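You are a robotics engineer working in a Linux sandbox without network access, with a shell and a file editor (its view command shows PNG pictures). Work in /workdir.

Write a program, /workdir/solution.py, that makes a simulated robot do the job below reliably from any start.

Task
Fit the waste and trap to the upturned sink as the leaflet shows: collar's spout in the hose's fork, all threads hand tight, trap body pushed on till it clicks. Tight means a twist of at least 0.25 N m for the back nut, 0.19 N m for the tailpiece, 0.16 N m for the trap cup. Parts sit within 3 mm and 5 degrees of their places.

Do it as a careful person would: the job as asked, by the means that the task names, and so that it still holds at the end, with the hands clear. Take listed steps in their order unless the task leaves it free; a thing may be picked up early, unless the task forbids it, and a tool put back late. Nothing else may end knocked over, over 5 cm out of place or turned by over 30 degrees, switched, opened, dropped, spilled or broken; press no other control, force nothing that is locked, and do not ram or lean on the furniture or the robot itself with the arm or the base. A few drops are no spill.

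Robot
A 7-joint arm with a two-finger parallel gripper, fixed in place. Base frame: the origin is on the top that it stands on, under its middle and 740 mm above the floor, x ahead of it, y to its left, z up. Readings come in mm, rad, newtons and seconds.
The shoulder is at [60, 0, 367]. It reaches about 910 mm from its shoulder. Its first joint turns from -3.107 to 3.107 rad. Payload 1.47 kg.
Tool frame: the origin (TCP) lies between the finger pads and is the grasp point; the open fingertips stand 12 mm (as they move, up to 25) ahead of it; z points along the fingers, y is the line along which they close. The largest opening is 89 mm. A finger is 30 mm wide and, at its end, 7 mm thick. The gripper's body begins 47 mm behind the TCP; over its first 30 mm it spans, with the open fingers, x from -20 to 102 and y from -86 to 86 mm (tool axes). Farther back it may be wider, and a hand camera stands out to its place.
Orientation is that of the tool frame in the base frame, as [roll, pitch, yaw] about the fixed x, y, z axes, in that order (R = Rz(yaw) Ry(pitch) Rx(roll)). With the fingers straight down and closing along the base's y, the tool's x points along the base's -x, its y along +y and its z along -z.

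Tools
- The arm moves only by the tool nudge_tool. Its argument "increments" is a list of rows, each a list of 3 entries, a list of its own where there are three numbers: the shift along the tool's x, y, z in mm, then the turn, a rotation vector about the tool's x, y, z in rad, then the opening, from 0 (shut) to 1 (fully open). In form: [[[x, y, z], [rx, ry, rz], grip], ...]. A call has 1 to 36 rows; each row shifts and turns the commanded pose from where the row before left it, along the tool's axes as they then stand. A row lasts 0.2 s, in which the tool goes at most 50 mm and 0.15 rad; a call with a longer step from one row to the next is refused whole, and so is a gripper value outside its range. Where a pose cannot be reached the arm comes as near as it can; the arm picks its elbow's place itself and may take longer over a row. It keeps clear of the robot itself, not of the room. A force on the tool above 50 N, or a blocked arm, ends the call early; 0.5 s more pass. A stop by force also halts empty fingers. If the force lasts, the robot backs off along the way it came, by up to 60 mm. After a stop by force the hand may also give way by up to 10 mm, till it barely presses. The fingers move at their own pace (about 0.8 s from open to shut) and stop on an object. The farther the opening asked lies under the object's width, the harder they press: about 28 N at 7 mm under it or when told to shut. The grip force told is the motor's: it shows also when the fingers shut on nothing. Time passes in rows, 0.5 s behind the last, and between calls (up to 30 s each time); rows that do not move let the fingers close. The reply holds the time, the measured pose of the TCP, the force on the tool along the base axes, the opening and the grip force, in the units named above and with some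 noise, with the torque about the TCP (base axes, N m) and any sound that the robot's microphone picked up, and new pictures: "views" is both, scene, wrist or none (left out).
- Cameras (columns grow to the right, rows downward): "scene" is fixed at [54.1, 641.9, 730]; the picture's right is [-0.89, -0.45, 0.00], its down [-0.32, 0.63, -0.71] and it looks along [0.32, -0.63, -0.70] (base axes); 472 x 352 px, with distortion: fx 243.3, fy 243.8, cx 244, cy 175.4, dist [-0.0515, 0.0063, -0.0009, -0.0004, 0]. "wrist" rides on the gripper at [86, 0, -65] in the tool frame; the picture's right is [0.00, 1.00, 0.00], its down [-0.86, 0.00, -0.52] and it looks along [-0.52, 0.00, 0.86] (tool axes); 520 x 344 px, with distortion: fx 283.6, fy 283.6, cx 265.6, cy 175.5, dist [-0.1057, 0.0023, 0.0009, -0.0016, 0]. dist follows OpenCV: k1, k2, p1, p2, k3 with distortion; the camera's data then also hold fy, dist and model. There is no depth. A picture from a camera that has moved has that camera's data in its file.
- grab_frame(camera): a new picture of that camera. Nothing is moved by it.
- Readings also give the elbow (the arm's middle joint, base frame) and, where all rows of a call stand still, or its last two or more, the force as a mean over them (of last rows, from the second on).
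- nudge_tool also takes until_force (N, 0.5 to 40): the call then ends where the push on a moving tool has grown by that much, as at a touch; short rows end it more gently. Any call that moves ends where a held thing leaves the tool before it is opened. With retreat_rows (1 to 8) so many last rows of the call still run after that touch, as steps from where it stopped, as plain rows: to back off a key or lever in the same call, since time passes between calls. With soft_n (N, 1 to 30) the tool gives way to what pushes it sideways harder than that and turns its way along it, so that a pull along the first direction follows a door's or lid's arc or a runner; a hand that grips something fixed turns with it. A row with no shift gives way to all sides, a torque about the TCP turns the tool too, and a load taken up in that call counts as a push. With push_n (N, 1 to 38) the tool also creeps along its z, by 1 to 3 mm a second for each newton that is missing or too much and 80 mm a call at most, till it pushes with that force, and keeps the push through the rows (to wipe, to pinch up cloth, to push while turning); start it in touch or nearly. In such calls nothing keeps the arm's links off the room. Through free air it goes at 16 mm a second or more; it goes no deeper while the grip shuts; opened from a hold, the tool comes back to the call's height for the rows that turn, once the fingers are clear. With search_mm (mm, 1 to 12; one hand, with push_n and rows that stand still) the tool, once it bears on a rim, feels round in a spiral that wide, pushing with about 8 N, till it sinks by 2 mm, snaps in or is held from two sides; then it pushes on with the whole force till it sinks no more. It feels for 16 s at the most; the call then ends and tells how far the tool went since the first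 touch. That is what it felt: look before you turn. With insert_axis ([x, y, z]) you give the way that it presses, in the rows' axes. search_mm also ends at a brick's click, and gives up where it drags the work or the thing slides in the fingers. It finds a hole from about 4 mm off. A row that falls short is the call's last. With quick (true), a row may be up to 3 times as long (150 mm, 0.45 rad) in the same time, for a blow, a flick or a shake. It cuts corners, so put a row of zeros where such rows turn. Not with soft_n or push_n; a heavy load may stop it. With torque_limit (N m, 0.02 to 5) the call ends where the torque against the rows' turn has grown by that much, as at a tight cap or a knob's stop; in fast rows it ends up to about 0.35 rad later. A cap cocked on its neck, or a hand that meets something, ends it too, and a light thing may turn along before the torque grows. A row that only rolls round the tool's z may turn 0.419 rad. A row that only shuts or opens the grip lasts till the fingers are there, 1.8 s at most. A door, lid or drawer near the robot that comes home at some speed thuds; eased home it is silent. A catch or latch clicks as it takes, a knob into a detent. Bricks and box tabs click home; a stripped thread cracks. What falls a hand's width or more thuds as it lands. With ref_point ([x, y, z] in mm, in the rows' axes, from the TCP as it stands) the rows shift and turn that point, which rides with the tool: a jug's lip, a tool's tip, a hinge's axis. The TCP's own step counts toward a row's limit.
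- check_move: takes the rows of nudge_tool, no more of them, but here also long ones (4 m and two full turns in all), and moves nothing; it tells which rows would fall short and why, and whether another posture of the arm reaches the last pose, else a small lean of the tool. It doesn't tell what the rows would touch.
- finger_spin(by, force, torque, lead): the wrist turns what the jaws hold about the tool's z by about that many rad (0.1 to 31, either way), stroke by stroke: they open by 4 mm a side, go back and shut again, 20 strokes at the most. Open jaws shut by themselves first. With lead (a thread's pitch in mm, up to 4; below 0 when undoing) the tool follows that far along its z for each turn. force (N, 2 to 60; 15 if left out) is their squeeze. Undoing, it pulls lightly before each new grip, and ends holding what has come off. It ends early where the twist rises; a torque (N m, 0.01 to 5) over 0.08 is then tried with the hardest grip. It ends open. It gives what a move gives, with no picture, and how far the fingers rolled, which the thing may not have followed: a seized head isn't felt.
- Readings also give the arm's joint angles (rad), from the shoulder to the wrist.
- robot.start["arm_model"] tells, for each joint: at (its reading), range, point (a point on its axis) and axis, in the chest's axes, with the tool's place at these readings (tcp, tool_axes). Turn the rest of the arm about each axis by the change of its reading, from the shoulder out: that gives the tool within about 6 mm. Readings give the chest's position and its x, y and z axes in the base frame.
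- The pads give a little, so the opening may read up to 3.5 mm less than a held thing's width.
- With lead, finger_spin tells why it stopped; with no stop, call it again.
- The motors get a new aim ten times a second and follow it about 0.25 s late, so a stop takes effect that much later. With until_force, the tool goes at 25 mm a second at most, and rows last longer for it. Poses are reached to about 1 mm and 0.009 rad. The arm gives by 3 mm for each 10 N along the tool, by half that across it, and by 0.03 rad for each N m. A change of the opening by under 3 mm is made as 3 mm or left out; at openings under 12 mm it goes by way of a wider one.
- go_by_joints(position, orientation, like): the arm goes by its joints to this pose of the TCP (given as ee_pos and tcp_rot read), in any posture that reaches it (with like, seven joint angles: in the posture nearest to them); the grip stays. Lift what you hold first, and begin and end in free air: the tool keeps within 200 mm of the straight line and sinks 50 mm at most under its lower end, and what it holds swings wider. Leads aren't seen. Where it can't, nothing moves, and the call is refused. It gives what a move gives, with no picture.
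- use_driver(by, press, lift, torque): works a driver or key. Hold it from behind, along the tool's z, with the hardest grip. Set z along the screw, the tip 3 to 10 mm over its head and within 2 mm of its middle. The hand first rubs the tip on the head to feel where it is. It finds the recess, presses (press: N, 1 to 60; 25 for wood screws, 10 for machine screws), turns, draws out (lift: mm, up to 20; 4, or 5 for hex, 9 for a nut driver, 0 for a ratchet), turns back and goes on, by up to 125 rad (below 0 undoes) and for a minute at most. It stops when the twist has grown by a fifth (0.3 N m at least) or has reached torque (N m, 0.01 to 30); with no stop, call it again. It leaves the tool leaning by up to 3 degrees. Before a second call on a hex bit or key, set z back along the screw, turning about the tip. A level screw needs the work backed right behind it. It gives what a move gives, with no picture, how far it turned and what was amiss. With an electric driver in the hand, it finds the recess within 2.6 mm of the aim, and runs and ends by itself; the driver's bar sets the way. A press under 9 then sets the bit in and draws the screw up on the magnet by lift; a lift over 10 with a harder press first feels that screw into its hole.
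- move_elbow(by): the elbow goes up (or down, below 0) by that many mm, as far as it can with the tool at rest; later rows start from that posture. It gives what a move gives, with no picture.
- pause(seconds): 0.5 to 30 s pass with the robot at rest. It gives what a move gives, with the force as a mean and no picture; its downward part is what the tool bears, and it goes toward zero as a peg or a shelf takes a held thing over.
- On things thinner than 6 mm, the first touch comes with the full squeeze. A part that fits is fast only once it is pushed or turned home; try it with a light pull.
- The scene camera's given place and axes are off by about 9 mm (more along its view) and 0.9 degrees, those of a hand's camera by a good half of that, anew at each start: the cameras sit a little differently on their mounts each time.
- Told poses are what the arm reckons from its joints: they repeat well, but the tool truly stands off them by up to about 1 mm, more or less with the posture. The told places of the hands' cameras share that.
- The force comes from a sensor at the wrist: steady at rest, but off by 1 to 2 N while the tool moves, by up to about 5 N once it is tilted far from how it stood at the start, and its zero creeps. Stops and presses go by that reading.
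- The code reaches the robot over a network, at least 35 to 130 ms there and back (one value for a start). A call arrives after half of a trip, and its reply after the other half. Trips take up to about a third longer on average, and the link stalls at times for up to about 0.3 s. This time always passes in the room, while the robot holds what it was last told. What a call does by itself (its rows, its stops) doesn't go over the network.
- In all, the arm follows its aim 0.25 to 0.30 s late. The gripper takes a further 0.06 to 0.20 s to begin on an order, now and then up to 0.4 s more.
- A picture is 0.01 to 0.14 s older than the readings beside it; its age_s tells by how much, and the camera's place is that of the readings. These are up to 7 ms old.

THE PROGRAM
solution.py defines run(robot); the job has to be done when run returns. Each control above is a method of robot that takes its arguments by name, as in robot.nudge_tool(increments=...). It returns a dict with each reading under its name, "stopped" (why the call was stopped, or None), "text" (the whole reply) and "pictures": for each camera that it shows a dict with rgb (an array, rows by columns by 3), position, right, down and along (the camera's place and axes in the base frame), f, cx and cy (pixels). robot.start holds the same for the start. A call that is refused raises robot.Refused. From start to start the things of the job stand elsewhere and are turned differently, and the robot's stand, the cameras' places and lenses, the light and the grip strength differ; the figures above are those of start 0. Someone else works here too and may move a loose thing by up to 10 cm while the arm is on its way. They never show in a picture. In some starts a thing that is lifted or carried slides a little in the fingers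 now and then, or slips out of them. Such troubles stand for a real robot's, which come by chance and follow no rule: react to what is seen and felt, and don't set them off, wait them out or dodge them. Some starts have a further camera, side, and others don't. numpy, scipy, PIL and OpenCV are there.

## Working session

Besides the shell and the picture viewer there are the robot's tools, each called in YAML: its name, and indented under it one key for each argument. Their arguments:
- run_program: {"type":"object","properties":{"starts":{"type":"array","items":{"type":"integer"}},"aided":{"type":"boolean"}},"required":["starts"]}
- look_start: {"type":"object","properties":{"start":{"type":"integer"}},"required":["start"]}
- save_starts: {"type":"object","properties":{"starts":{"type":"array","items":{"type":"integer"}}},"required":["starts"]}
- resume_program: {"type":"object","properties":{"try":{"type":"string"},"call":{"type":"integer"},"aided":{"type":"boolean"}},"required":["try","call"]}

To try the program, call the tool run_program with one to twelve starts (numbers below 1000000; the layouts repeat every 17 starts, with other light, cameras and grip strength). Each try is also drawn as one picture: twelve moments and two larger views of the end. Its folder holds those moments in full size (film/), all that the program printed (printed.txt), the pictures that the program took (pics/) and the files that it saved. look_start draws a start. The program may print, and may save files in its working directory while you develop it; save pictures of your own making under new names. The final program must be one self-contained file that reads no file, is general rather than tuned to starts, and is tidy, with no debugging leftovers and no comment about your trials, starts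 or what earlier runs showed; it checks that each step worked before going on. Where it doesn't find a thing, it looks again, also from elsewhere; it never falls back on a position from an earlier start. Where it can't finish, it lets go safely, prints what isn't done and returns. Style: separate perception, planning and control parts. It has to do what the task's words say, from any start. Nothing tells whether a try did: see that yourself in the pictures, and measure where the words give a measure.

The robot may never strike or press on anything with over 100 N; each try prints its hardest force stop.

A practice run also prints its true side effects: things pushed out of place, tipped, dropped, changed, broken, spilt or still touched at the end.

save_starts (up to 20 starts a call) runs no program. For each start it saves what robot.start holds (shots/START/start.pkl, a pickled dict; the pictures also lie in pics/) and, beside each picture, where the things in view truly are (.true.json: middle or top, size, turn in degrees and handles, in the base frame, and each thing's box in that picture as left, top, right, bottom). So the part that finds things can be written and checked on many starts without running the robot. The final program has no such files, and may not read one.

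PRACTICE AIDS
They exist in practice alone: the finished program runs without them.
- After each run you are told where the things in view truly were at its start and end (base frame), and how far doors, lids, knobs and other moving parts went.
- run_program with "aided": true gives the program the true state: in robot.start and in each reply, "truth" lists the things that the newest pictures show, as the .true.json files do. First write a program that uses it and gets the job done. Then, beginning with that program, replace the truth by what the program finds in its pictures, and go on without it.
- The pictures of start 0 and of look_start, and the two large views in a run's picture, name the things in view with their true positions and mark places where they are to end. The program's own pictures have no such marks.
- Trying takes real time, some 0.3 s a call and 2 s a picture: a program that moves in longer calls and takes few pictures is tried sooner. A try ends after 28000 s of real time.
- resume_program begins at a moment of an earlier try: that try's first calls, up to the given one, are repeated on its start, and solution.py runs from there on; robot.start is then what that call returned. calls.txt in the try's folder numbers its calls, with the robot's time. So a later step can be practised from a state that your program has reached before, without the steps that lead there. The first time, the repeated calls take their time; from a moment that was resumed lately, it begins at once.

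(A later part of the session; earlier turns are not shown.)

```bash
cd /workdir && wc -l src/*.py dev/*.py && cat src/j_fitter.py
```

```text
    72 src/a_geometry.py
   146 src/b_shapes.py
    72 src/c_parts.py
   187 src/d_camera.py
   252 src/e_find.py
   158 src/f_kinematics.py
   214 src/g_grasps.py
   132 src/h_control.py
   161 src/i_scout.py
   216 src/j_fitter.py
    66 dev/base0.py
     7 dev/build.py
    17 dev/close.py
    31 dev/data.py
    25 dev/dbg.py
    65 dev/exp_lib.py
   102 dev/fitdim.py
  1610 dev/lib.py
     8 dev/m1.py
    37 dev/m2.py
    23 dev/m3.py
    13 dev/m4.py
    29 dev/m5.py
    22 dev/m6.py
    19 dev/m7.py
    26 dev/meas.py
    13 dev/pics.py
    10 dev/sheet.py
    10 dev/t1.py
    26 dev/t10.py
     6 dev/t11.py
    10 dev/t12.py
    20 dev/t13.py
    16 dev/t14.py
     4 dev/t15.py
    15 dev/t16.py
    13 dev/t17.py
    11 dev/t18.py
    28 dev/t19.py
    10 dev/t2.py
    16 dev/t20.py
    15 dev/t21.py
    10 dev/t22.py
    18 dev/t23.py
    12 dev/t24.py
    37 dev/t25.py
    18 dev/t26.py
    16 dev/t27.py
     8 dev/t3.py
     8 dev/t4.py
    14 dev/t5.py
    20 dev/t6.py
    13 dev/t7.py
    23 dev/t8.py
    18 dev/t9.py
    65 dev/tail_dbg.py
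    30 dev/tail_survey.py
    11 dev/tail_x.py
  4254 total
# part, grasp: what the hand holds, and how; tool, joints, pose: where it was taken
Load = namedtuple('Load', 'part grasp tool joints pose')


class Fitter:
    """Takes the parts one by one and fits them."""

    def __init__(self, arm, scout):
        self.arm, self.scout, self.bench = arm, scout, scout.bench
        self.load, self.fastened = None, set()

    def fit(self, part):
        """Works on a part till it is seen in its seat, trying again after setbacks; tells whether it is done."""
        bench, tried, hint = self.bench, [], None
        for _ in range(14):
            try:
                pose = self.scout.find(part, hint)
                if bench.is_seated(part, pose) and (part in self.fastened or part not in FASTENED):
                    bench.fitted[part] = bench.loose.pop(part)
                    return True
                hint = part.middle(pose)
                if bench.is_threaded_on(part, pose):
                    self.arm.travel(plan_orbit(bench, hint + Z * (part.height / 2 + 40), [0])[0], bench.solids())
                    self.screw_down(part, bench.lift(part, pose))
                else:
                    self.pick(part, pose, tried)
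                    self.put()
            except Setback as setback:
                print(f'{part.name}: {setback}')
                hint = self.recover(hint)
        return False

    def held_pose(self):
        return self.arm.pose @ inverse(self.load.grasp.pose)

    def lift(self):
        return self.bench.lift(self.load.part, self.held_pose())

    def check_grip(self, width):
        if abs(self.arm.opening - width) > 4:
            raise Setback(f'the fingers hold {self.arm.opening:.0f} mm, not {width:.0f}')

    def check_load(self):
        """Checks that the part is still held, and measures how."""
        part, grasp = self.load[:2]
        self.check_grip(grasp.width)
        self.load = self.load._replace(grasp=self.scout.in_hand(part, grasp))
        self.arm.balls = carried_balls(part, self.load.grasp)

    def pick(self, part, pose, tried):
        """Takes the part and lifts it."""
        arm, picking = self.arm, plan_picking(self.bench, part, pose, tried)
        if picking is None:
            raise Setback('the hand cannot get at it')
        grasp = picking.grasp
        tried.append(picking.pose @ grasp.pose)
        arm.travel(picking.joints, self.bench.solids())
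        arm.set_opening(opening_for(grasp.width))
        pose = self.bench.loose[part] = self.scout.recheck(part, picking.pose)
        arm.go(pose @ grasp.pose @ shift(-45 * Z))
        if arm.feel(pose @ grasp.pose, 5) > 3:
            raise Setback('the fingers met something on the way down')
        arm.set_opening(0)
        self.check_grip(grasp.width)
        self.load = Load(part, grasp, arm.pose, arm.joints, self.bench.loose.pop(part))
        if not arm.back_off(25 * Z):
            raise Setback('it does not come free')
        arm.move(shift(Z * (LIFT - 25)) @ arm.pose, 15)
        self.check_load()

    def put(self):
        """Brings the held part to its place, and fastens it there if it is held for that."""
        part, grasp = self.load[:2]
        placing = plan_placing(self.bench, part, grasp)
        if placing is None:
            raise Setback('it cannot be put down as it is held')
        self.arm.travel(placing.joints, self.bench.solids())
        self.arm.clicked = False
        self.lower(placing.place)
        if grasp.final and part in TWISTS:
            self.start_thread()
            lift = self.lift()
            self.let_go(self.held_pose())
            self.screw_down(part, lift)
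            return
        if grasp.final and part is BODY:
            self.push_home()
        self.let_go(self.bench.seat(part) if part is SEAL else self.held_pose())
        self.withdraw()

    def let_go(self, pose=None):
        """Opens the fingers, and records where the held part is left."""
        if self.load and pose is not None:
            self.bench.loose[self.load.part] = pose
        self.arm.set_opening(opening_for(self.load.grasp.width if self.load else self.arm.opening))
        self.load, self.arm.balls = None, hand_balls(FULLY_OPEN)

    def withdraw(self):
        arm = self.arm
        arm.back_off(-30 * arm.pose[:3, 2])
        arm.move(arm.pose @ shift(-Z * (HOVER - 30)))

    def lower(self, place):
        """Lowers the held part by touch till it rests in place, or on the start of its thread or catch."""
        arm, margin = self.arm, 15 if place.spot else 3

        def gap():
            self.check_grip(self.load.grasp.width)
            return self.held_pose()[2, 3] - place.pose[2, 3]

        for _ in range(1 if place.spot else 3):
            self.check_load()
            arm.go(shift(Z * (place.rise - 12)) @ place.pose @ self.load.grasp.pose)
            arm.feel_down(gap() + 6, 4)
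            if gap() > margin and not place.spot:
                arm.feel_for_hole(8)
                if gap() > margin:
                    arm.feel_down(gap() + 6, 6)
            if gap() < margin:
                return
            arm.back_off(Z * (place.rise - gap()))
        if place.spot:
            self.bench.spots.remove(place.spot)
        raise Setback('it does not go into its place')

    def push_home(self):
        """Pushes the trap body onto the tailpiece till it clicks."""
        for force in (36, 40):
            self.arm.feel_down(16, force, 1.5)
            if self.arm.clicked:
                self.fastened.add(BODY)
                return
        raise Setback('it did not click')

    def start_thread(self):
        """Turns the part as it is held, and checks that the thread draws it on."""
        before, angle = self.lift(), min(5.0, 2.7 - self.arm.joints[6])
        self.arm.turn_part(self.load.grasp, angle, 4)
        if before - self.lift() < 0.4 * PITCH * angle / (2 * np.pi):
            raise Setback('its thread does not take')

    def screw_down(self, part, lift):
        """Takes a part that stands on its thread, so far above its seat, squarely, spins it down and tightens it."""
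        arm, hold, seat = self.arm, HOLDS[part][0], self.bench.seat(part)
        arm.set_opening(opening_for(hold.width))
        tool = shift(seat[:3, 3] + Z * lift) @ hold_pose(hold, np.arctan2(arm.pose[1, 0], arm.pose[0, 0]))
        arm.go(shift(Z * (arm.pose[2, 3] - tool[2, 3])) @ tool)
        if arm.feel(tool, 5) > 3:
            raise Setback('the fingers met something on the way down')
        for _ in range(5):
            if arm.call('finger_spin', by=12, force=15, torque=0.12, lead=PITCH) or 'twist' in arm.reading['text']:
                break
        self.bench.loose[part] = seat
        self.tighten(hold.width, TWISTS[part])
        self.fastened.add(part)
        self.let_go()
        self.withdraw()

    def tighten(self, width, wanted):
        """Turns the part in small steps till the wrist feels the wanted twist."""
        arm = self.arm
        for _ in range(3):
            arm.set_opening(opening_for(width))
            arm.roll_to(-1.0)
            rest = arm.twist()
            arm.set_opening(0)
            self.check_grip(width)
            twist = 0
            while arm.joints[6] < 2.0:
                angle = 0.04 if twist > 0.08 else 0.12
                arm.nudge([arm.row(Z * PITCH * angle / (2 * np.pi), Z * angle)])
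                twist = arm.twist() - rest
                if twist > wanted:
                    return
        raise Setback('it does not come tight')

    def put_back(self):
        """Leaves the held part where it was taken, or where it is if it does not come away from there."""
        arm, load = self.arm, self.load
        if arm.off(load.tool) > 10 and arm.back_off(25 * Z):
            arm.travel(solve_joints((shift(45 * Z) @ load.tool)[None], load.joints)[0][0], self.bench.solids())
            arm.feel(shift(-3 * Z) @ load.tool, 4, 2.0)
            self.let_go(load.pose)
        else:
            self.let_go(self.held_pose())

    def recover(self, hint):
        """Frees the hand after a setback; returns where the part should be sought."""
        arm = self.arm
        try:
            if self.load and arm.opening < 4:
                part, pose = self.load.part, self.held_pose()
                hint = part.middle(pose) * (1, 1, 0) + 60 * Z
                self.let_go(shift(-Z * self.lift()) @ pose if self.bench.on_stack(part, pose) else None)
            elif self.load:
                self.put_back()
            else:
                self.let_go()
            self.withdraw()
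        except Setback as setback:
            print(f'freeing the hand: {setback}')
        return hint


def run(robot):
    arm = Arm(robot)
    scout, left = Scout(arm), WASTE_PARTS + TRAP_PARTS
    try:
        scout.find_sink()
        scout.survey_boards()
        fitter = Fitter(arm, scout)
        while left and fitter.fit(left[0]):
            print(f'{left.pop(0).name}: fitted')
    except Setback as setback:
        print(setback)
    print('not done: ' + ', '.join(part.name for part in left) if left else 'The waste and trap are fitted.')
```

```bash
cd /workdir && cat src/h_control.py
```

```text
# ======================================================================================
# Control
# ======================================================================================

class Setback(Exception):
    """A step did not go as planned, and can be tried again."""


class Arm:
    """The robot's controls in terms of poses, with the newest readings."""

    def __init__(self, robot):
        self.robot, self.reading = robot, robot.start
        self.asked_opening, self.clicked = FULLY_OPEN, False
        self.told_mount = self.mount = inverse(self.pose) @ told_place(robot.start['pictures']['wrist'])
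        self.balls = hand_balls(FULLY_OPEN)

    @property
    def pose(self):
        return make_pose(Rotation.from_euler('xyz', self.reading['tcp_rot']).as_matrix(), self.reading['ee_pos'])

    @property
    def joints(self):
        return np.array(self.reading['joint angles'], float)

    @property
    def opening(self):
        return float(self.reading['width'])

    def row(self, offset=(0, 0, 0), rotvec=(0, 0, 0)):
        return [[float(v) for v in offset], [float(v) for v in rotvec], float(self.asked_opening / FULLY_OPEN)]

    def call(self, control, **arguments):
        """Works a control; tells whether something stopped it."""
        try:
            self.reading = getattr(self.robot, control)(**arguments)
        except self.robot.Refused as refusal:
            raise Setback(f'{control} was refused: {refusal}')
        sounds = ' '.join(line for line in self.reading['text'].split('\n') if 'heard' in line)
        self.clicked |= 'snap' in sounds or 'click' in sounds
        return bool(self.reading['stopped'])

    def nudge(self, rows, views='none', **options):
        return any(self.call('nudge_tool', increments=rows[first:first + 36], views=views, **options)
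                   for first in range(0, len(rows), 36))

    def move(self, target, step=25.0, **options):
        """A straight move of the tool; tells whether something stopped it."""
        relative = inverse(self.pose) @ target
        offset, rotvec = relative[:3, 3], rotvec_of(relative)
        count = int(np.ceil(max(np.linalg.norm(offset) / step, np.linalg.norm(rotvec) / 0.12, 1)))
        rows = [self.row(offset @ turn(rotvec * i / count)[:3, :3] / count, rotvec / count) for i in range(count)]
        return self.nudge(rows, **options)

    def go(self, target):
        """A straight move through free air, which has to arrive."""
        self.move(target, 20.0)
        if self.off(target) > 0.25:
            self.move(target)
        if self.off(target) > 2:
            raise Setback(f'the tool did not get where it was sent ({self.reading["stopped"]})')

    def off(self, target):
        relative = inverse(target) @ self.pose
        return np.linalg.norm(relative[:3, 3]) + 30 * np.linalg.norm(rotvec_of(relative))

    def feel(self, target, force, step=3.0):
        """A slow straight move that ends at a touch; tells how far short of the target it ended."""
        self.move(target, step, until_force=force)
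        return np.linalg.norm(self.pose[:3, 3] - target[:3, 3])

    def feel_down(self, depth, force, step=2.0):
        return self.feel(shift(-Z * depth) @ self.pose, force, step)

    def feel_for_hole(self, force):
        """Feels around on a rim till the held part sinks in."""
        self.nudge([self.row()], push_n=force, search_mm=4, insert_axis=(-Z @ self.pose[:3, :3]).tolist())

    def back_off(self, offset):
        """Moves the tool by an offset in the base frame, as far as it goes freely; tells whether that is all the way."""
        return self.feel(shift(offset) @ self.pose, 12, 4.0) < 5

    def set_opening(self, opening):
        self.asked_opening = float(np.clip(opening, 0, FULLY_OPEN))
        self.nudge([self.row()])

    def swing_to(self, joints):
        """A joint move in short legs, so that the arm keeps to the planned line. A refused leg is gone straight."""
        count = int(np.ceil(np.max(np.abs(joints - self.joints) / [0.7, 0.6, 0.8, 0.8, 1.5, 1.2, 3.2])))
        legs = np.linspace(self.joints, joints, count + 1)[1:]
        for leg, pose in zip(legs, tool_poses(legs)):
            try:
                stopped = self.call('go_by_joints', position=pose[:3, 3].tolist(), like=leg.tolist(),
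                                    orientation=Rotation.from_matrix(pose[:3, :3]).as_euler('xyz').tolist())
            except Setback:
                stopped = self.move(pose)
            if stopped:
                raise Setback(f'the arm was stopped on its way ({self.reading["stopped"]})')

    def travel(self, joints, solids):
        """Goes to a posture by a way that keeps the arm, the hand and what it holds clear of the solids."""
        path = plan_path(self.joints, joints, self.balls, solids)
        if path is None:
            raise Setback('there is no free way for the arm')
        for posture in path:
            self.swing_to(posture)

    def look(self):
        self.nudge([self.row()], views='wrist')
        return View(self.reading['pictures']['wrist'], self.mount, self.pose, self.opening)

    def roll_to(self, angle):
        """Turns the empty hand about its axis till the last joint reads that angle."""
        count = int(abs(angle - self.joints[6]) / 0.4) + 1
        self.nudge([self.row(rotvec=Z * (angle - self.joints[6]) / count)] * count)

    def turn_part(self, grasp, angle, push):
        """Turns the held part clockwise about its own axis, pressing it on."""
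        count = int(angle / 0.14)
        step = inverse(grasp.pose) @ turn(-Z * angle / count) @ grasp.pose
        return self.nudge([self.row(step[:3, 3], rotvec_of(step))] * count, push_n=push, torque_limit=0.3)

    def twist(self):
        """The torque with which the hand turns what it holds clockwise, as the median of a few readings."""
        readings = []
        for _ in range(3):
            self.nudge([self.row()])
            readings.append(-self.pose[:3, 2] @ self.reading['torque'])
        self.twists = readings
        return np.median(readings)
```

```bash
cd /workdir && cat src/i_scout.py
```

```text
# ======================================================================================
# The job
# ======================================================================================

SURE, LIKELY = 0.1, 0.04
SEARCH_ORDER = [BODY, TAILPIECE, COLLAR, CUP, NUT, WASHER, SEAL, DIP_TUBE]


class Scout:
    """Takes the hand camera to where things can be seen, and keeps the bench's record."""

    def __init__(self, arm):
        self.arm, self.bench = arm, None
        self.rng = np.random.default_rng(0)

    def look_from(self, postures, solids):
        views = []
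        for joints in postures:
            self.arm.travel(joints, solids)
            views.append(self.arm.look())
        return views

    def look_at(self, targets, distance, apart):
        solids = self.bench.solids() + [Solid(self.bench.sink, [UNSEEN])]
        return self.coloured(self.look_from(plan_views(targets, distance, self.arm.joints, solids, apart), solids))

    def coloured(self, views):
        for view in views:
            read_colours(view, self.bench.sink)
        return views

    def sink_guesses(self):
        """Where the sink may be, by the scene camera, and then by the hand camera looking around."""
        yield from match_sink(View(self.arm.robot.start['pictures']['scene']))
        for heading in (0.5, -0.5, 1.2):
            lookout = turn(Z * heading) @ shift((380, 0, 480)) @ tool_down(np.pi)
            self.arm.swing_to(solve_joints(lookout[None])[0][0])
            yield from match_sink(self.arm.look())[:1]

    def find_sink(self):
        for guess in self.sink_guesses():
            try:
                return self.measure_sink(guess)
            except Setback as setback:
                print(f'looking for the sink: {setback}')
        raise Setback('the sink was not found')

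    def measure_sink(self, guess):
        """Measures the sink and the camera's mount: from afar, then turning the hand right above the waste."""
        arm, self.bench = self.arm, Bench(guess)
        arm.mount = arm.told_mount
        views = self.look_at([apply(guess, (-20, 0, 150))], 330, 0.6)
        if not views:
            raise Setback('the camera cannot be brought there')
        self.bench.sink, weights = match_sink(views[0])[0], [0.3]
        for height, rolls in ((None, ()), (110, (-2.1, 0, 2.1)), (45, (2.4, 0.8, -0.8, -2.4))):
            if rolls:
                self.bench.posture = plan_station(self.bench)
                if self.bench.posture is None:
                    raise Setback('it is out of reach')
                postures = plan_orbit(self.bench, apply(self.bench.sink, Z * (WASTE_TOP + height)), rolls)
                views += self.look_from(postures, self.bench.solids())
                weights += [1 if height < 50 else 0.5] * len(rolls)
            self.bench.sink, arm.mount, shares = calibrate(views, weights, self.bench.sink, arm.told_mount, arm.mount)
            if np.median(shares) < 0.6:
                raise Setback('its waste and pad are not where they should be')

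    def search(self, parts, views, middle, reach):
        """Records those of the parts that show in the views within reach of the middle."""
        bench = self.bench
        region = grid_points(middle * (1, 1, 0) - (reach, reach, -2), middle * (1, 1, 0) + (reach, reach, 340), 6.0)
        region = region[heights_above(bench.sink, region) < 85]
        for part in parts:
            bench.loose.pop(part, None)
        for solid in bench.parts():
            discount(views, solid)
        for least in (0.15, LIKELY):
            for part in [part for part in SEARCH_ORDER if part in parts and part not in bench.loose]:
                sighting = best_fit(part, rough_poses(part, views, region, bench.sink, self.rng), views, bench.blockers(part))
                if sighting.score > least:
                    bench.loose[part] = sighting.pose
                    discount(views, part.solid(sighting.pose))

    def survey(self, parts, middle):
        """Looks over the part of the bench around a point."""
        corners = np.array([(-60, -80, 0), (60, -80, 0), (60, 80, 0), (-60, 80, 0)]) @ self.bench.sink[:3, :3].T
        self.search(parts, self.look_at(middle + corners, 390, 0.45), middle, 300)

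    def survey_boards(self):
        for parts, side in ((TRAP_PARTS, 1), (WASTE_PARTS, -1)):
            self.survey(parts, apply(self.bench.sink, (350 * side, -20, 30)))

    def examine(self, part):
        """Measures a part from close by, where it was last seen or near there; tells whether it shows."""
        pose = self.bench.loose[part]
        views = self.look_at([part.middle(pose)] * 2, 215, 0.7)
        sighting = best_fit(part, [pose], views, self.bench.blockers(part))
        if sighting.score > SURE:
            self.bench.loose[part] = sighting.pose
            return True
        self.search([part], views, part.middle(pose), 150)
        return part in self.bench.loose and apart(part, self.bench.loose[part], pose) < 25

    def inspect(self, part):
        """Measures a part on the stack from two sides; tells whether it shows there."""
        bench, pose = self.bench, self.bench.loose[part]
        top = max(bench.entry(part)[2], part.seat + bench.lift(part, pose) + part.height)
        rolls = np.array([1.57, -1.57]) * (1 if self.arm.joints[6] > 0 else -1)
        views = self.look_from(plan_orbit(bench, (*bench.entry(part)[:2], top + 50), rolls), bench.solids())
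        sighting = best_fit(part, [pose], views, bench.blockers(part), Slack(np.eye(3), (2, 2, 3), (0.03, 0.03, 0.1)))
        if sighting.score < SURE:
            lifts = np.arange(0, bench.entry(part)[2] - part.seat + 12, 6) - bench.lift(part, pose)
            sighting = best_fit(part, [shift(Z * lift) @ pose for lift in lifts], views, bench.blockers(part))
        if sighting.score > SURE:
            bench.loose[part] = sighting.pose
        return sighting.score > SURE

    def find(self, part, hint=None):
        """The pose of a loose part. It is sought where it was last seen, on its board, and then all over the bench."""
        bench = self.bench
        if part in bench.loose and bench.on_stack(part, bench.loose[part]) and self.inspect(part):
            return bench.loose[part]
        company, side = (TRAP_PARTS, 1) if part in TRAP_PARTS else (WASTE_PARTS, -1)
        haunts = [] if hint is None else [hint]
        haunts += list(apply(bench.sink, [(350 * side, -20, 30), (0, 0, 100), (-350 * side, -20, 30), (500 * side, 120, 30),
                                          (200 * side, 220, 30)]))
        for middle in [None] + haunts:
            if middle is not None:
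                self.survey([other for other in company if other not in {**bench.fitted, **bench.loose}], middle)
            for _ in range(3):
                if part in bench.loose and self.examine(part):
                    return bench.loose[part]
            bench.loose.pop(part, None)
        raise Setback('it is nowhere to be seen')

    def recheck(self, part, pose):
        """The part's pose as seen from where the hand hovers over it."""
        views = self.coloured([self.arm.look()])
        sighting = best_fit(part, [pose], views, self.bench.blockers(part), Slack(np.eye(3), (2, 2, 1), (0.03,) * 3))
        if sighting.score < LIKELY or apart(part, sighting.pose, pose) > 6:
            raise Setback('it has moved')
        return sighting.pose

    def in_hand(self, part, grasp):
        """The grasp as it really is: the part may have slid and tilted between the pads."""
        view, tool = self.arm.look(), self.arm.pose
        slack = Slack(tool[:3, :3], (5, 2 if part is SEAL else 0.7, 5), (0.1 if part is SEAL else 0.02, 0.2, 0.1))
        blockers, pad = self.bench.blockers(part), Z * (fingertip(grasp.width) - 8)
        sighting = best_fit(part, [tool @ inverse(grasp.pose)], [view], blockers, slack)
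        if sighting.score < 0.18:
            down = unit(-tool[2, :3] * (1, 0, 1))
            ways = [Z] if down[2] > 0.97 else [Z, down]
            slides = [X * 5, X * -5, X * 0] + [way * length for way in ways for length in (5, 10, 15, 20, 26)]
            slips = [shift(pad + slide) @ turn(Y * tilt) @ shift(-pad) for slide, tilt in product(slides, (-0.25, 0, 0.25))]
            slipped = best_fit(part, [tool @ slip @ inverse(grasp.pose) for slip in slips], [view], blockers, slack)
            sighting = slipped if slipped.score > sighting.score + 0.03 else sighting
        if sighting.score < LIKELY:
            raise Setback('it does not show between the fingers')
        return grasp._replace(pose=inverse(sighting.pose) @ tool)
```

```bash
cd /workdir && cat src/g_grasps.py
```

```text
Hold = namedtuple('Hold', 'point width bites leans cost sides', defaults=[0, (0,)])
LEANS = (0, 15, 30, 45, 60, 75, 90, 105, 120)

# Where each part may be held: a point on an axis, the width there, how far the fingertips may reach
# past that point, how far the tool may lean off the axis (degrees), how unsteady the hold is, and how far
# beside the axis the tool stands. The seal is too soft for a grip across it, so it is pinched by its wall.
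HOLDS = {
    SEAL: [Hold((0, 0, 4), 11.5, (2.5, 1), LEANS[:1], 0, (-22.9, 22.9))],
    COLLAR: [Hold((0, 0, 11), 57, (7, 2), LEANS[:3])],
    WASHER: [Hold((0, 0, 2), 57, (3.5, 2, 1), LEANS[:2])],
    NUT: [Hold((0, 0, 7), 56.5, (4, 1), LEANS[:3])],
    TAILPIECE: [Hold((0, 0, 48), 39, (12, 6), LEANS[:8])],
    BODY: [Hold((0, 0, 50), 57, (14,), LEANS[:1]), Hold((0, 0, 75), 48.5, (10, 5), LEANS[3:]),
           Hold((OUTLET, 0, 75), 40, (10, 5), LEANS, 0.7), Hold((0, 0, 3), 51, (10, 5), LEANS[5:], 3)],
    DIP_TUBE: [Hold((0, 0, 62), 25, (9, 4), LEANS[:8])],
    CUP: [Hold((0, 0, 32), 57.5, (13, 6), LEANS[:8])],
}
REVERSIBLE = (SEAL, WASHER, NUT, DIP_TUBE)
FASTENED = (NUT, TAILPIECE, BODY, CUP)
HOVER, LIFT, ENTRY_GAP = 75.0, 90.0, 22.0

# pose: the tool in the part's frame; final: whether the part can be fitted in this grasp
Grasp = namedtuple('Grasp', 'pose width final cost')
# pose: where the part goes; rise: how far above it the part is brought first; spot: the resting spot, if it is one
Place = namedtuple('Place', 'pose rise spot')


def opening_for(width):
    """The opening with which the fingers go around, and let go of, a thing of that width."""
    return max(width + 11, 27)


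def hold_pose(hold, heading, lean=0.0, side=0.0, bite=None):
    ahead = (hold.bites[0] if bite is None else bite) - fingertip(hold.width)
    return shift(hold.point) @ tool_down(heading) @ shift(Y * side) @ turn(Y * lean) @ shift(Z * ahead)


@lru_cache(maxsize=None)
def grasps_on(part):
    """All grasps of the part in which the hand touches it with the pads alone."""
    grasps = []
    for hold in HOLDS[part]:
        leans = np.radians(sorted({sign * lean for lean in hold.leans for sign in (-1, 1)}))
        options = []
        for heading, lean, side, bite in product(np.radians(np.arange(0, 360, 15)), leans, hold.sides, hold.bites):
            final = (lean == 0 and hold is HOLDS[part][0]) or part not in FASTENED
            cost = hold.cost + 0.7 * hold.bites.index(bite) + min(0.5 * abs(lean), 0.6) + 0.3 * (lean != 0) + 4 * (not final)
            options.append(Grasp(hold_pose(hold, heading, lean, side, bite), hold.width, final, cost))
        poses, balls = np.array([grasp.pose for grasp in options]), hand_balls(opening_for(hold.width))
        gaps = np.min([ball_clearance(poses @ shift(-Z * back), balls, [part.solid(np.eye(4))])
                       for back in (0, 15, 30)], axis=0)
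        grasps += [grasp for grasp, gap in zip(options, gaps) if gap > 2.5]
    return grasps


def carried_balls(part, grasp):
    """Balls that cover the hand and the part in it."""
    return np.vstack([hand_balls(grasp.width), np.c_[apply(inverse(grasp.pose), part.inside[:40]), np.full(40, 4)]])


def headings(pose, count):
    return [shift(pose[:3, 3]) @ turn(Z * angle) @ make_pose(pose[:3, :3])
            for angle in np.linspace(0, 2 * np.pi, count, endpoint=False)]


class Bench:
    """What is known of the bench: where the sink, the loose parts and the fitted parts are."""

    def __init__(self, sink):
        self.sink, self.loose, self.fitted = sink, {}, {}
        self.posture, self.spots = None, list(RESTING_SPOTS)

    def fixtures(self):
        return [Solid(self.sink, STEEL + CLAMPS + WOODWORK + WALLS + [LEAFLET]), Solid(np.eye(4), ROBOT_STAND)]

    def parts(self, without=None):
        return [part.solid(pose) for part, pose in {**self.loose, **self.fitted}.items() if part is not without]

    def solids(self, without=None):
        return self.fixtures() + self.parts(without)

    def blockers(self, part):
        """What may hide the part from the camera."""
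        return [Solid(self.sink, SIGHT_BLOCKERS), Solid(np.eye(4), ROBOT_STAND)] + self.parts(part)

    def entry(self, part):
        """The middle of the rim that the part has to go over or into."""
        host = {BODY: TAILPIECE, DIP_TUBE: BODY, CUP: BODY}.get(part)
        return apply(self.fitted[host], Z * host.height) if host else apply(self.sink, Z * WASTE_TOP)

    def seat(self, part):
        return make_pose(self.sink[:3, :3], (*self.entry(part)[:2], part.seat))

    def on_stack(self, part, pose):
        """Whether the part stands about upright over the waste."""
        return np.linalg.norm(pose[:2, 3] - self.entry(part)[:2]) < 15 and abs(pose[2, 2]) > 0.9

    def lift(self, part, pose):
        """How far the part stands above its seat."""
        return part.middle(pose)[2] - part.centre[2] - part.seat

    def is_seated(self, part, pose):
        seat = self.seat(part)
        turned = np.arccos(min(abs(pose[2, 2]), 1)) if part.round else np.linalg.norm(rotvec_of(inverse(seat) @ pose))
        return np.linalg.norm(part.middle(pose) - part.middle(seat)) < 3 and turned < np.radians(4.5)

    def is_threaded_on(self, part, pose):
        return part in TWISTS and self.on_stack(part, pose) and self.lift(part, pose) < STAND_OFF[part] - 1.5

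    def places(self, part, final):
        """Where the part may go: onto the stack, or else to a free spot where the hand can take it anew.

        The nut and the trap body can also wait on the stack, turned any way.
        """
        places = []
        if final or part in (NUT, BODY):
            pose = shift(Z * STAND_OFF.get(part, 0)) @ self.seat(part)
            rise = self.entry(part)[2] + ENTRY_GAP - pose[2, 3]
            places += [Place(option, rise, None) for option in headings(pose, 1 if final and not part.round else 24)]
        for spot in [] if final else self.spots:
            pose = shift(apply(self.sink, spot))
            if distance_to(self.parts(part), pose[:3, 3] + 20 * Z, 90.0) > 75:
                attitudes = [np.eye(4)]
                if part is BODY:
                    attitudes = [shift(29 * Z) @ turn(X * side * np.pi / 2) @ shift(-part.centre) for side in (-1, 1)]
                places += [Place(option @ attitude, 40, spot) for attitude in attitudes for option in headings(pose, 12)]
        return places


def plan_station(bench):
    """A posture above the waste from which the tool, pointing down, reaches the whole height of the stack."""
    stops = [(bench.sink @ shift(Z * height) @ tool_down(np.pi / 2))[None] for height in (300, 165, 430)]
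    postures, _ = solve_route([np.vstack([stop, stop @ turn(Z * np.pi)]) for stop in stops])
    return postures[0, strain(postures, bench.fixtures()).argmin()] if postures.size else None


def plan_orbit(bench, point, rolls):
    """Postures like the station's with the tool pointing down at the point, and its last joint at each roll."""
    tool = tool_poses(bench.posture[None])
    tool[0, :3, 3] = point
    joints = solve_joints(tool, bench.posture)[0][0]
    return [np.r_[joints[:6], roll] for roll in rolls]


Placing = namedtuple('Placing', 'place joints cost')


def plan_placing(bench, part, grasp):
    """The best place for a part held in that grasp, with the posture above it; None if there is none."""
    places = [place for place in bench.places(part, grasp.final) if (place.pose @ grasp.pose)[2, 2] < 0.3]
    if not places:
        return None
    tools = np.array([place.pose @ grasp.pose for place in places])
    above = np.array([shift(Z * place.rise) for place in places]) @ tools
    lowest = np.array([shift(Z * (8 if place.spot else 3)) for place in places]) @ tools
    solids, balls = bench.solids(part), hand_balls(opening_for(grasp.width))
    way = [lowest, lowest @ shift(-30 * Z), tools @ shift(-HOVER * Z), (tools + above) / 2]
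    gaps = np.min([ball_clearance(step, balls, solids) for step in way], axis=0)
    free = np.flatnonzero(gaps > 1)
    postures, routes = solve_route([above[free], tools[free], tools[free] @ shift(-HOVER * Z)])
    if not len(routes):
        return None
    chosen, joints = free[routes], postures[0]
    detours = np.array([0 if not place.spot else 4 if part is BODY else 1 + (place.spot[2] < SINK_TOP) for place in places])
    costs = strain(postures, solids) + (detours + ramp(gaps, 12, 0) + 0.5 * (1 + tools[:, 2, 2]))[chosen]
    costs += 0.2 * np.abs(joints[:, 6] + 2.4) if grasp.final and part in TWISTS else 0.03 * np.abs(joints[:, 6])
    costs += grasp.final * ramp(np.abs(joints[:, 2] - bench.posture[2]), 0.3, 0.6)
    best = costs.argmin()
    return Placing(places[chosen[best]], joints[best], costs[best]) if np.isfinite(costs[best]) else None


Picking = namedtuple('Picking', 'pose grasp joints cost')


def plan_picking(bench, part, pose, tried):
    """The best grasp of a loose part, with the posture from which to go down to it; None if there is none.

    Tool poses like those already tried in vain come last.
    """
    flip = shift(part.centre) @ turn(X * np.pi) @ shift(-part.centre)
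    options = [(option, grasp) for option in [pose] + [pose @ flip] * (part in REVERSIBLE)
               for grasp in grasps_on(part) if (option @ grasp.pose)[2, 2] < -0.15]
    if not options:
        return None
    tools = np.array([option @ grasp.pose for option, grasp in options])
    widths = np.array([grasp.width for _, grasp in options])
    solids, gaps = bench.solids(part), np.zeros(len(options))
    for width in set(widths):
        some, balls = tools[widths == width], hand_balls(opening_for(width))
        way = [some @ shift(-Z * back) for back in (0, 12, 35, HOVER)] + [shift(Z * up) @ some for up in (20, 55)]
        gaps[widths == width] = np.min([ball_clearance(step, balls, solids) for step in way], axis=0)
    costs = np.array([grasp.cost for _, grasp in options]) + 1.5 * ramp(gaps, 7, 0) + 0.7 * (1 + tools[:, 2, 2])
    for tool in tried:
        costs += 2 * ramp(np.linalg.norm(rotvec_of(inverse(tool) @ tools), axis=1), 0.8, 0)
    wrists = apply(tools, [-250 * Z])[:, 0] - JOINT_POINTS[0]
    free = np.flatnonzero((gaps > 0.2) & (np.linalg.norm(wrists, axis=1) < 730))
    free = free[np.argsort(costs[free])[:250]]
    postures, routes = solve_route([tools[free] @ shift(-Z * HOVER), tools[free], shift(Z * LIFT) @ tools[free]])
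    if not len(routes):
        return None
    costs = costs[free[routes]] + strain(postures, solids)
    best, placings = Picking(None, None, None, np.inf), {}
    for solution in np.argsort(costs):
        if costs[solution] >= best.cost or len(placings) > 20:
            break
        option, grasp = options[free[routes[solution]]]
        key = tuple(np.round(grasp.pose[2] if part.round else grasp.pose.ravel(), 2))
        if key not in placings:
            placings[key] = plan_placing(bench, part, grasp)
        if placings[key] and costs[solution] + placings[key].cost < best.cost:
            best = Picking(option, grasp, postures[0, solution], costs[solution] + placings[key].cost)
    return best if best.grasp else None
```

```bash
cd /workdir && cat src/a_geometry.py src/c_parts.py dev/tail_dbg.py dev/build.py dev/tail_x.py dev/dbg.py
```

```text
"""Fits the waste fittings and the bottle trap to an upturned sink.

Lengths are in mm, angles in rad, poses are 4 x 4 matrices in the base frame.
The file has five parts: geometry, perception, planning, control, and the job.
"""
from collections import namedtuple
from functools import lru_cache
from itertools import product

import cv2
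import numpy as np
from scipy import ndimage
from scipy.optimize import least_squares
from scipy.spatial.transform import Rotation

# ======================================================================================
# Geometry: poses, and the shapes of the parts, the bench and the hand
# ======================================================================================

X, Y, Z = np.eye(3)


def unit(v):
    v = np.asarray(v, float)
    return v / (np.linalg.norm(v, axis=-1, keepdims=True) + 1e-12)


def make_pose(rotation=np.eye(3), position=(0, 0, 0)):
    pose = np.eye(4)
    pose[:3, :3], pose[:3, 3] = rotation, position
    return pose


def shift(offset):
    return make_pose(position=offset)


def turn(rotvec):
    return make_pose(cv2.Rodrigues(np.asarray(rotvec, float))[0])


def inverse(pose):
    return np.linalg.inv(pose)


def apply(pose, points):
    """Points under one pose, or (with a leading axis added) under each of a stack of poses."""
    moved = np.asarray(points, float) @ np.swapaxes(pose[..., :3, :3], -1, -2)
    return moved + (pose[:3, 3] if pose.ndim == 2 else pose[:, None, :3, 3])


def rotvec_of(pose):
    return Rotation.from_matrix(pose[..., :3, :3]).as_rotvec()


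def angle_between(a, b):
    return np.arccos(np.clip(np.sum(unit(a) * unit(b), axis=-1), -1, 1))


def swing(a, b):
    """The least rotation that takes direction a to direction b."""
    axis = np.cross(a, b)
    if np.linalg.norm(axis) < 1e-9:
        axis = np.cross(a, X if abs(a[0]) < 0.9 else Y)
    return turn(unit(axis) * angle_between(a, b))


def circle(count):
    angles = np.linspace(0, 2 * np.pi, count, endpoint=False)
    return np.c_[np.cos(angles), np.sin(angles), np.zeros(count)]


class Part:
    """A loose part. Its frame has the origin at the foot of its main axis, and z up as it is fitted."""

    def __init__(self, name, colour, tubes, seat, round_=True):
        self.name, self.colour, self.tubes, self.seat, self.round = name, colour, tubes, seat, round_
        self.hull = np.vstack([tube.hull() for tube in tubes])
        self.centre = (self.hull.min(axis=0) + self.hull.max(axis=0)) / 2
        self.height = self.hull[:, 2].max()
        self.inside = self.shell(-3, -0.8, 80)
        rims = [(tube, radius, height, side * tube.axis, sign)
                for tube in tubes if tube.rims
                for radius, sign in ((tube.outer, 1), (tube.inner, -1)) if radius
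                for height, side in ((tube.low, -1), (tube.high, 1))]
        points, tangents, outward, sharp = [], [], [], []
        for tube, radius, height, face, sign in rims:
            count = int(radius * 1.5)
            radial = circle(count) @ tube.frame[:3, :3].T
            points.append(tube.rim(radius, height, count))
            tangents.append(np.cross(tube.axis, radial))
            outward.append(sign * radial + face)
            sharp.append(np.full(count, tube.rims == 'sharp'))
        self.rims = [np.concatenate(rows) for rows in (points, tangents, outward, sharp)]

    def shell(self, low, high, count):
        """Evenly spread points whose distance from the surface lies between low and high."""
        points = np.random.default_rng(0).uniform(self.hull.min(axis=0) - 8, self.hull.max(axis=0) + 8, (6000, 3))
        distance = distance_to([Solid(np.eye(4), self.tubes)], points)
        return spread(points[(distance > low) & (distance < high)], count)

    def solid(self, pose):
        return Solid(pose, self.tubes)

    def middle(self, pose):
        return apply(pose, self.centre)


def spread(points, count):
    """So many of the points, each as far as can be from those before it."""
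    chosen, gaps = [], np.full(len(points), np.inf)
    for _ in range(count):
        chosen.append(points[gaps.argmax()])
        gaps = np.minimum(gaps, np.linalg.norm(points - chosen[-1], axis=1))
    return np.array(chosen)


OUTLET = 78.3
BEND = [Tube(0, 17.6, -9.5, 9.5, (OUTLET - 18 + 18 * np.sin(a), 0, 57 - 18 * np.cos(a)), (np.cos(a), 0, np.sin(a)), None)
        for a in np.radians([15, 45, 75])]

SEAL = Part('waste seal', 'black', [Tube(22.5, 29, 1, 7)], seat=138)
COLLAR = Part('overflow collar', 'pale', [Tube(22.8, 28.9, 0.4, 21.6), Tube(0, 7.8, 27, 55.6, (0, 0, 11), X)], 146, False)
WASHER = Part('fibre washer', 'red', [Tube(22.7, 29, 0.4, 3.6)], seat=168)
NUT = Part('back nut', 'blue', [Tube(22.8, 28.6, 0.5, 13.5)], seat=172)
TAILPIECE = Part('tailpiece', 'pale',
                 [Tube(22, 27.7, 0.4, 15), Tube(16.8, 23, 11, 15.4, rims=None), Tube(16.8, 20, 15.4, 65.6)], seat=188)
BODY = Part('trap body', 'pale',
            [Tube(21.5, 26, 0, 21.5), Tube(14, 24, 20, 30, rims=None), Tube(23, 29, 20.6, 58), Tube(21.5, 24.8, 29, 69.8),
             Tube(0, 17.6, 25, OUTLET - 18, (0, 0, 39), X, None), *BEND, Tube(16.2, 20.5, 58.6, 83.6, (OUTLET, 0, 0))],
            234, False)
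DIP_TUBE = Part('dip tube', 'dark', [Tube(10.3, 12.8, 0.3, 71.7)], seat=258)
CUP = Part('trap cup', 'pale',
           [Tube(25.5, 29.4, 0.2, 43.6), Tube(0, 28.4, 42.6, 47.5, rims='round'), Tube(0, 24.5, 42.6, 49.5, rims='round')], 292)
WASTE_PARTS, TRAP_PARTS = [SEAL, COLLAR, WASHER, NUT, TAILPIECE], [BODY, DIP_TUBE, CUP]

# How far above its seat a part stops when it is set on: on its thread or its catch, or, for the seal, where
# the finger inside it meets the waste.
STAND_OFF = {SEAL: WASTE_TOP - SEAL.seat, NUT: 12, TAILPIECE: 9, BODY: 1.5, CUP: 9}
# The twist to which the threads are tightened (N m). The tailpiece is made tighter than the cup, which twists it.
TWISTS = {NUT: 0.45, TAILPIECE: 0.5, CUP: 0.3}
PITCH = 3.0


import pickle,time,traceback
np.set_printoptions(precision=1,suppress=True,linewidth=200)
LOG=open('log.txt','w'); SHOTS=[]; G={}
def log(*a): print('%5.0f'%G['arm'].reading['clock'] if 'arm' in G else '',*a,file=LOG,flush=True)
def _terr(part,pose):
    t={t['name']:t for t in G.get('truth') or []}.get(part.name)
    if not t or pose is None: return ''
    tilt=np.degrees(angle_between(pose[:3,2],Z)); tt=t['tilt']
    if part in REVERSIBLE: tilt,tt=min(tilt,180-tilt),min(tt,180-tt)
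    return 'err %s tilt %.1f/%s'%(part.middle(pose)-t['centre'],tilt,tt)+('' if part.round else ' yaw %.1f/%s'%(np.degrees(np.arctan2(pose[1,0],pose[0,0])),t['yaw']))+' true %s'%t['centre']
_call=Arm.call
def call(self,control,**k):
    G['arm']=self; G['n']=G.get('n',0)+1
    try: r=_call(self,control,**k)
    except Setback as e: log('   #%d REFUSED'%G['n'],e,self.joints.round(2).tolist(),np.round(k.get('like',0),2).tolist()); raise
    L=self.reading
    if L.get('truth'): G['truth']=L['truth']
    keep=[l for l in L['text'].split('\n') if not l.startswith(('clock','ee_pos','tcp_rot','ft_force','torque:','width','gripper_force','joint','elbow','chest','mean force','wrist','scene','stops so far'))]
    o={a:b for a,b in k.items() if a not in('increments','views','position','orientation','like','insert_axis')}
    if o or keep and any(keep) and k.get('views')!='wrist': log('   #%d'%G['n'],control,o,np.array(L['ee_pos']),'F',L['ft_force'],'T',L['torque'],'w',L['width'],'|'.join(keep).replace('the force on the tool changed by as much as was asked; the commanded pose now lies on the row\'s line, as far along as the tool got','TOUCH')[:260])
    return r
Arm.call=call
_look=Arm.look
def look(self):
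    v=_look(self); v.n=len(SHOTS); p=dict(self.reading['pictures']['wrist']); p['rgb']=None
    SHOTS.append(dict(call=G['n'],png=cv2.imencode('.png',v.rgb.astype(np.uint8))[1],pic=p,tool=v.tool,w=v.opening,mount=self.mount,truth=self.reading.get('truth'))); return v
Arm.look=look
FITS=[]
_best=best_fit
def best_fit(part,guesses,views,blockers,slack=LOOSE):
    import sys
    t=time.time(); s=_best(part,guesses,views,blockers,slack); who=sys._getframe(1).f_code.co_name
    log('  %d:%s'%(len(FITS),who),part.name,'%.2f'%s.score,_terr(part,s.pose),'(%d guesses, %.1fs)'%(len(guesses),time.time()-t) if len(guesses)!=1 else 'moved %s %s'%((part.middle(s.pose)-part.middle(guesses[0]))@slack.axes,np.degrees(rotvec_of(s.pose@inverse(guesses[0]))@slack.axes)))
    FITS.append(dict(who=who,col=bool(views and views[0].shares),part=part.name,pose=s.pose,score=s.score,guess=guesses[0] if len(guesses) else None,views=[v.n for v in views],slack=tuple(slack),sink=G['scout'].bench.sink,others={p.name:q for p,q in {**G['scout'].bench.loose,**G['scout'].bench.fitted}.items()})); return s
_cal=calibrate
def calibrate(*a):
    r=_cal(*a); d=inverse(a[3])@r[1]; log('cal',r[0][:2,3].round(2).tolist(),'%.2f'%np.degrees(rotvec_of(r[0]))[2],d[:3,3],np.degrees(rotvec_of(d)).round(2).tolist(),np.round(r[2],2).tolist()); return r
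_pp=plan_picking
def plan_picking(bench,part,pose,tried):
    t=time.time(); k=_pp(bench,part,pose,tried)
    log('PICK #%d'%G['n'],part.name,k and 'final %s w %s lean %.0f tilt %.0f cost %.1f'%(k.grasp.final,k.grasp.width,np.degrees(angle_between(k.grasp.pose[:3,2],-Z)),np.degrees(angle_between((k.pose@k.grasp.pose)[:3,2],-Z)),k.cost),k and k.joints,'%.1fs'%(time.time()-t)); return k
_pl=plan_placing
def plan_placing(bench,part,grasp):
    import sys
    k=_pl(bench,part,grasp)
    if sys._getframe(1).f_code.co_name=='put': log('PLACE #%d'%G['n'],k and (k.place.spot,k.joints,round(k.cost,1)))
    return k
_si=Scout.__init__
def si(self,arm): G['scout']=self; _si(self,arm)
Scout.__init__=si
_tw=Arm.twist
def tw(self):
    r=_tw(self); log('   twist %.3f j7 %.2f'%(r,self.joints[6]),np.round(self.twists,2).tolist(),'F',self.reading['ft_force']); return r
Arm.twist=tw
_print=print
def print(*a,**k):
    _print(*a,**k)
    if 'file' not in k: log('>>>',*a)
_run=run
def run(robot):
    t=time.time()
    try: _run(robot)
    except Exception: _print(traceback.format_exc()[-900:]); log(traceback.format_exc())
    _print('calls',G['n'],'pics',len(SHOTS),'clock %.0f real %.0f'%(G['arm'].reading['clock'],time.time()-t))
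    pickle.dump(dict(shots=SHOTS,fits=FITS),open('dbg.pkl','wb'))
import sys,glob
# build.py [tail]  -> solution.py ; dev/lib.py (no tail)
src=''.join(open(f).read() for f in sorted(glob.glob('/workdir/src/*.py'))).rstrip()+'\n'
open('/workdir/dev/lib.py','w').write(src)
if len(sys.argv)>1 and sys.argv[1]=='lib': sys.exit()
for t in sys.argv[1:]: src+='\n\n'+open(f'/workdir/dev/tail_{t}.py').read()
open('/workdir/solution.py','w').write(src)
np.set_printoptions(precision=2,suppress=True,linewidth=200)
def run(robot):
    robot.start.setdefault('pictures',{})
    if 'wrist' not in robot.start['pictures']: robot.start['pictures']=robot.grab_frame(camera='wrist')['pictures']
    arm=Arm(robot); arm.asked_opening=0
    print(arm.pose[:3,3],arm.joints)
    arm.move(shift(-30*Z)@arm.pose,4)
    for i in range(9):
        arm.nudge([arm.row(-1.5*Z@arm.pose[:3,:3])],views='both' if i==3 else 'none')
        r=arm.reading; print(r['ee_pos'],r['ft_force'],r['torque'],arm.joints,r['stopped'])
        if r['stopped'] or abs(r['ft_force'][2])>8: break
from data import *
def run_dir(r): return glob.glob(f'/workdir/runs/{r}*')[0]
def dbg(r):
    D=pickle.load(open(run_dir(r)+'/dbg.pkl','rb'))
    def view(n,sink=None):
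        s=D['shots'][n]; p=dict(s['pic']); p['rgb']=cv2.imdecode(s['png'],1); v=View(p,s['mount'],s['tool'],s['w']); v.n=n; v.truth=s['truth']
        if sink is not None: read_colours(v,sink)
        return v
    D['view']=view
    def fit(i):
        f=D['fits'][i]; b=Bench(f['sink']); b.loose={BYNAME[n]:p for n,p in f['others'].items()}; p=BYNAME[f['part']]
        return f,p,[view(n,f['sink'] if f.get('col',1) else None) for n in f['views']],b.blockers(p)
    D['fit']=fit
    return D
if __name__=='__main__':
    # dbg.py RUN shots 1 2 3 | dbg.py RUN fits 4 5
    ims=[]; mode=sys.argv[2]; D=dbg(sys.argv[1])
    for a in sys.argv[3:]:
        if ':' in a: r,a=a.split(':'); D=dbg(r)
        i=int(a)
        if mode=='shots': ims.append(label(bgr(D['view'](i)),'%d #%d'%(i,D['shots'][i]['call'])))
        else:
            f,p,V,_=D['fit'](i)
            for v in V[:2]: ims.append(label(draw(v,p,f['pose'],size=390),'%d %s %.2f s%d'%(i,f['who'],f['score'],v.n)))
    grid(ims,3 if mode=='shots' else 4)
```

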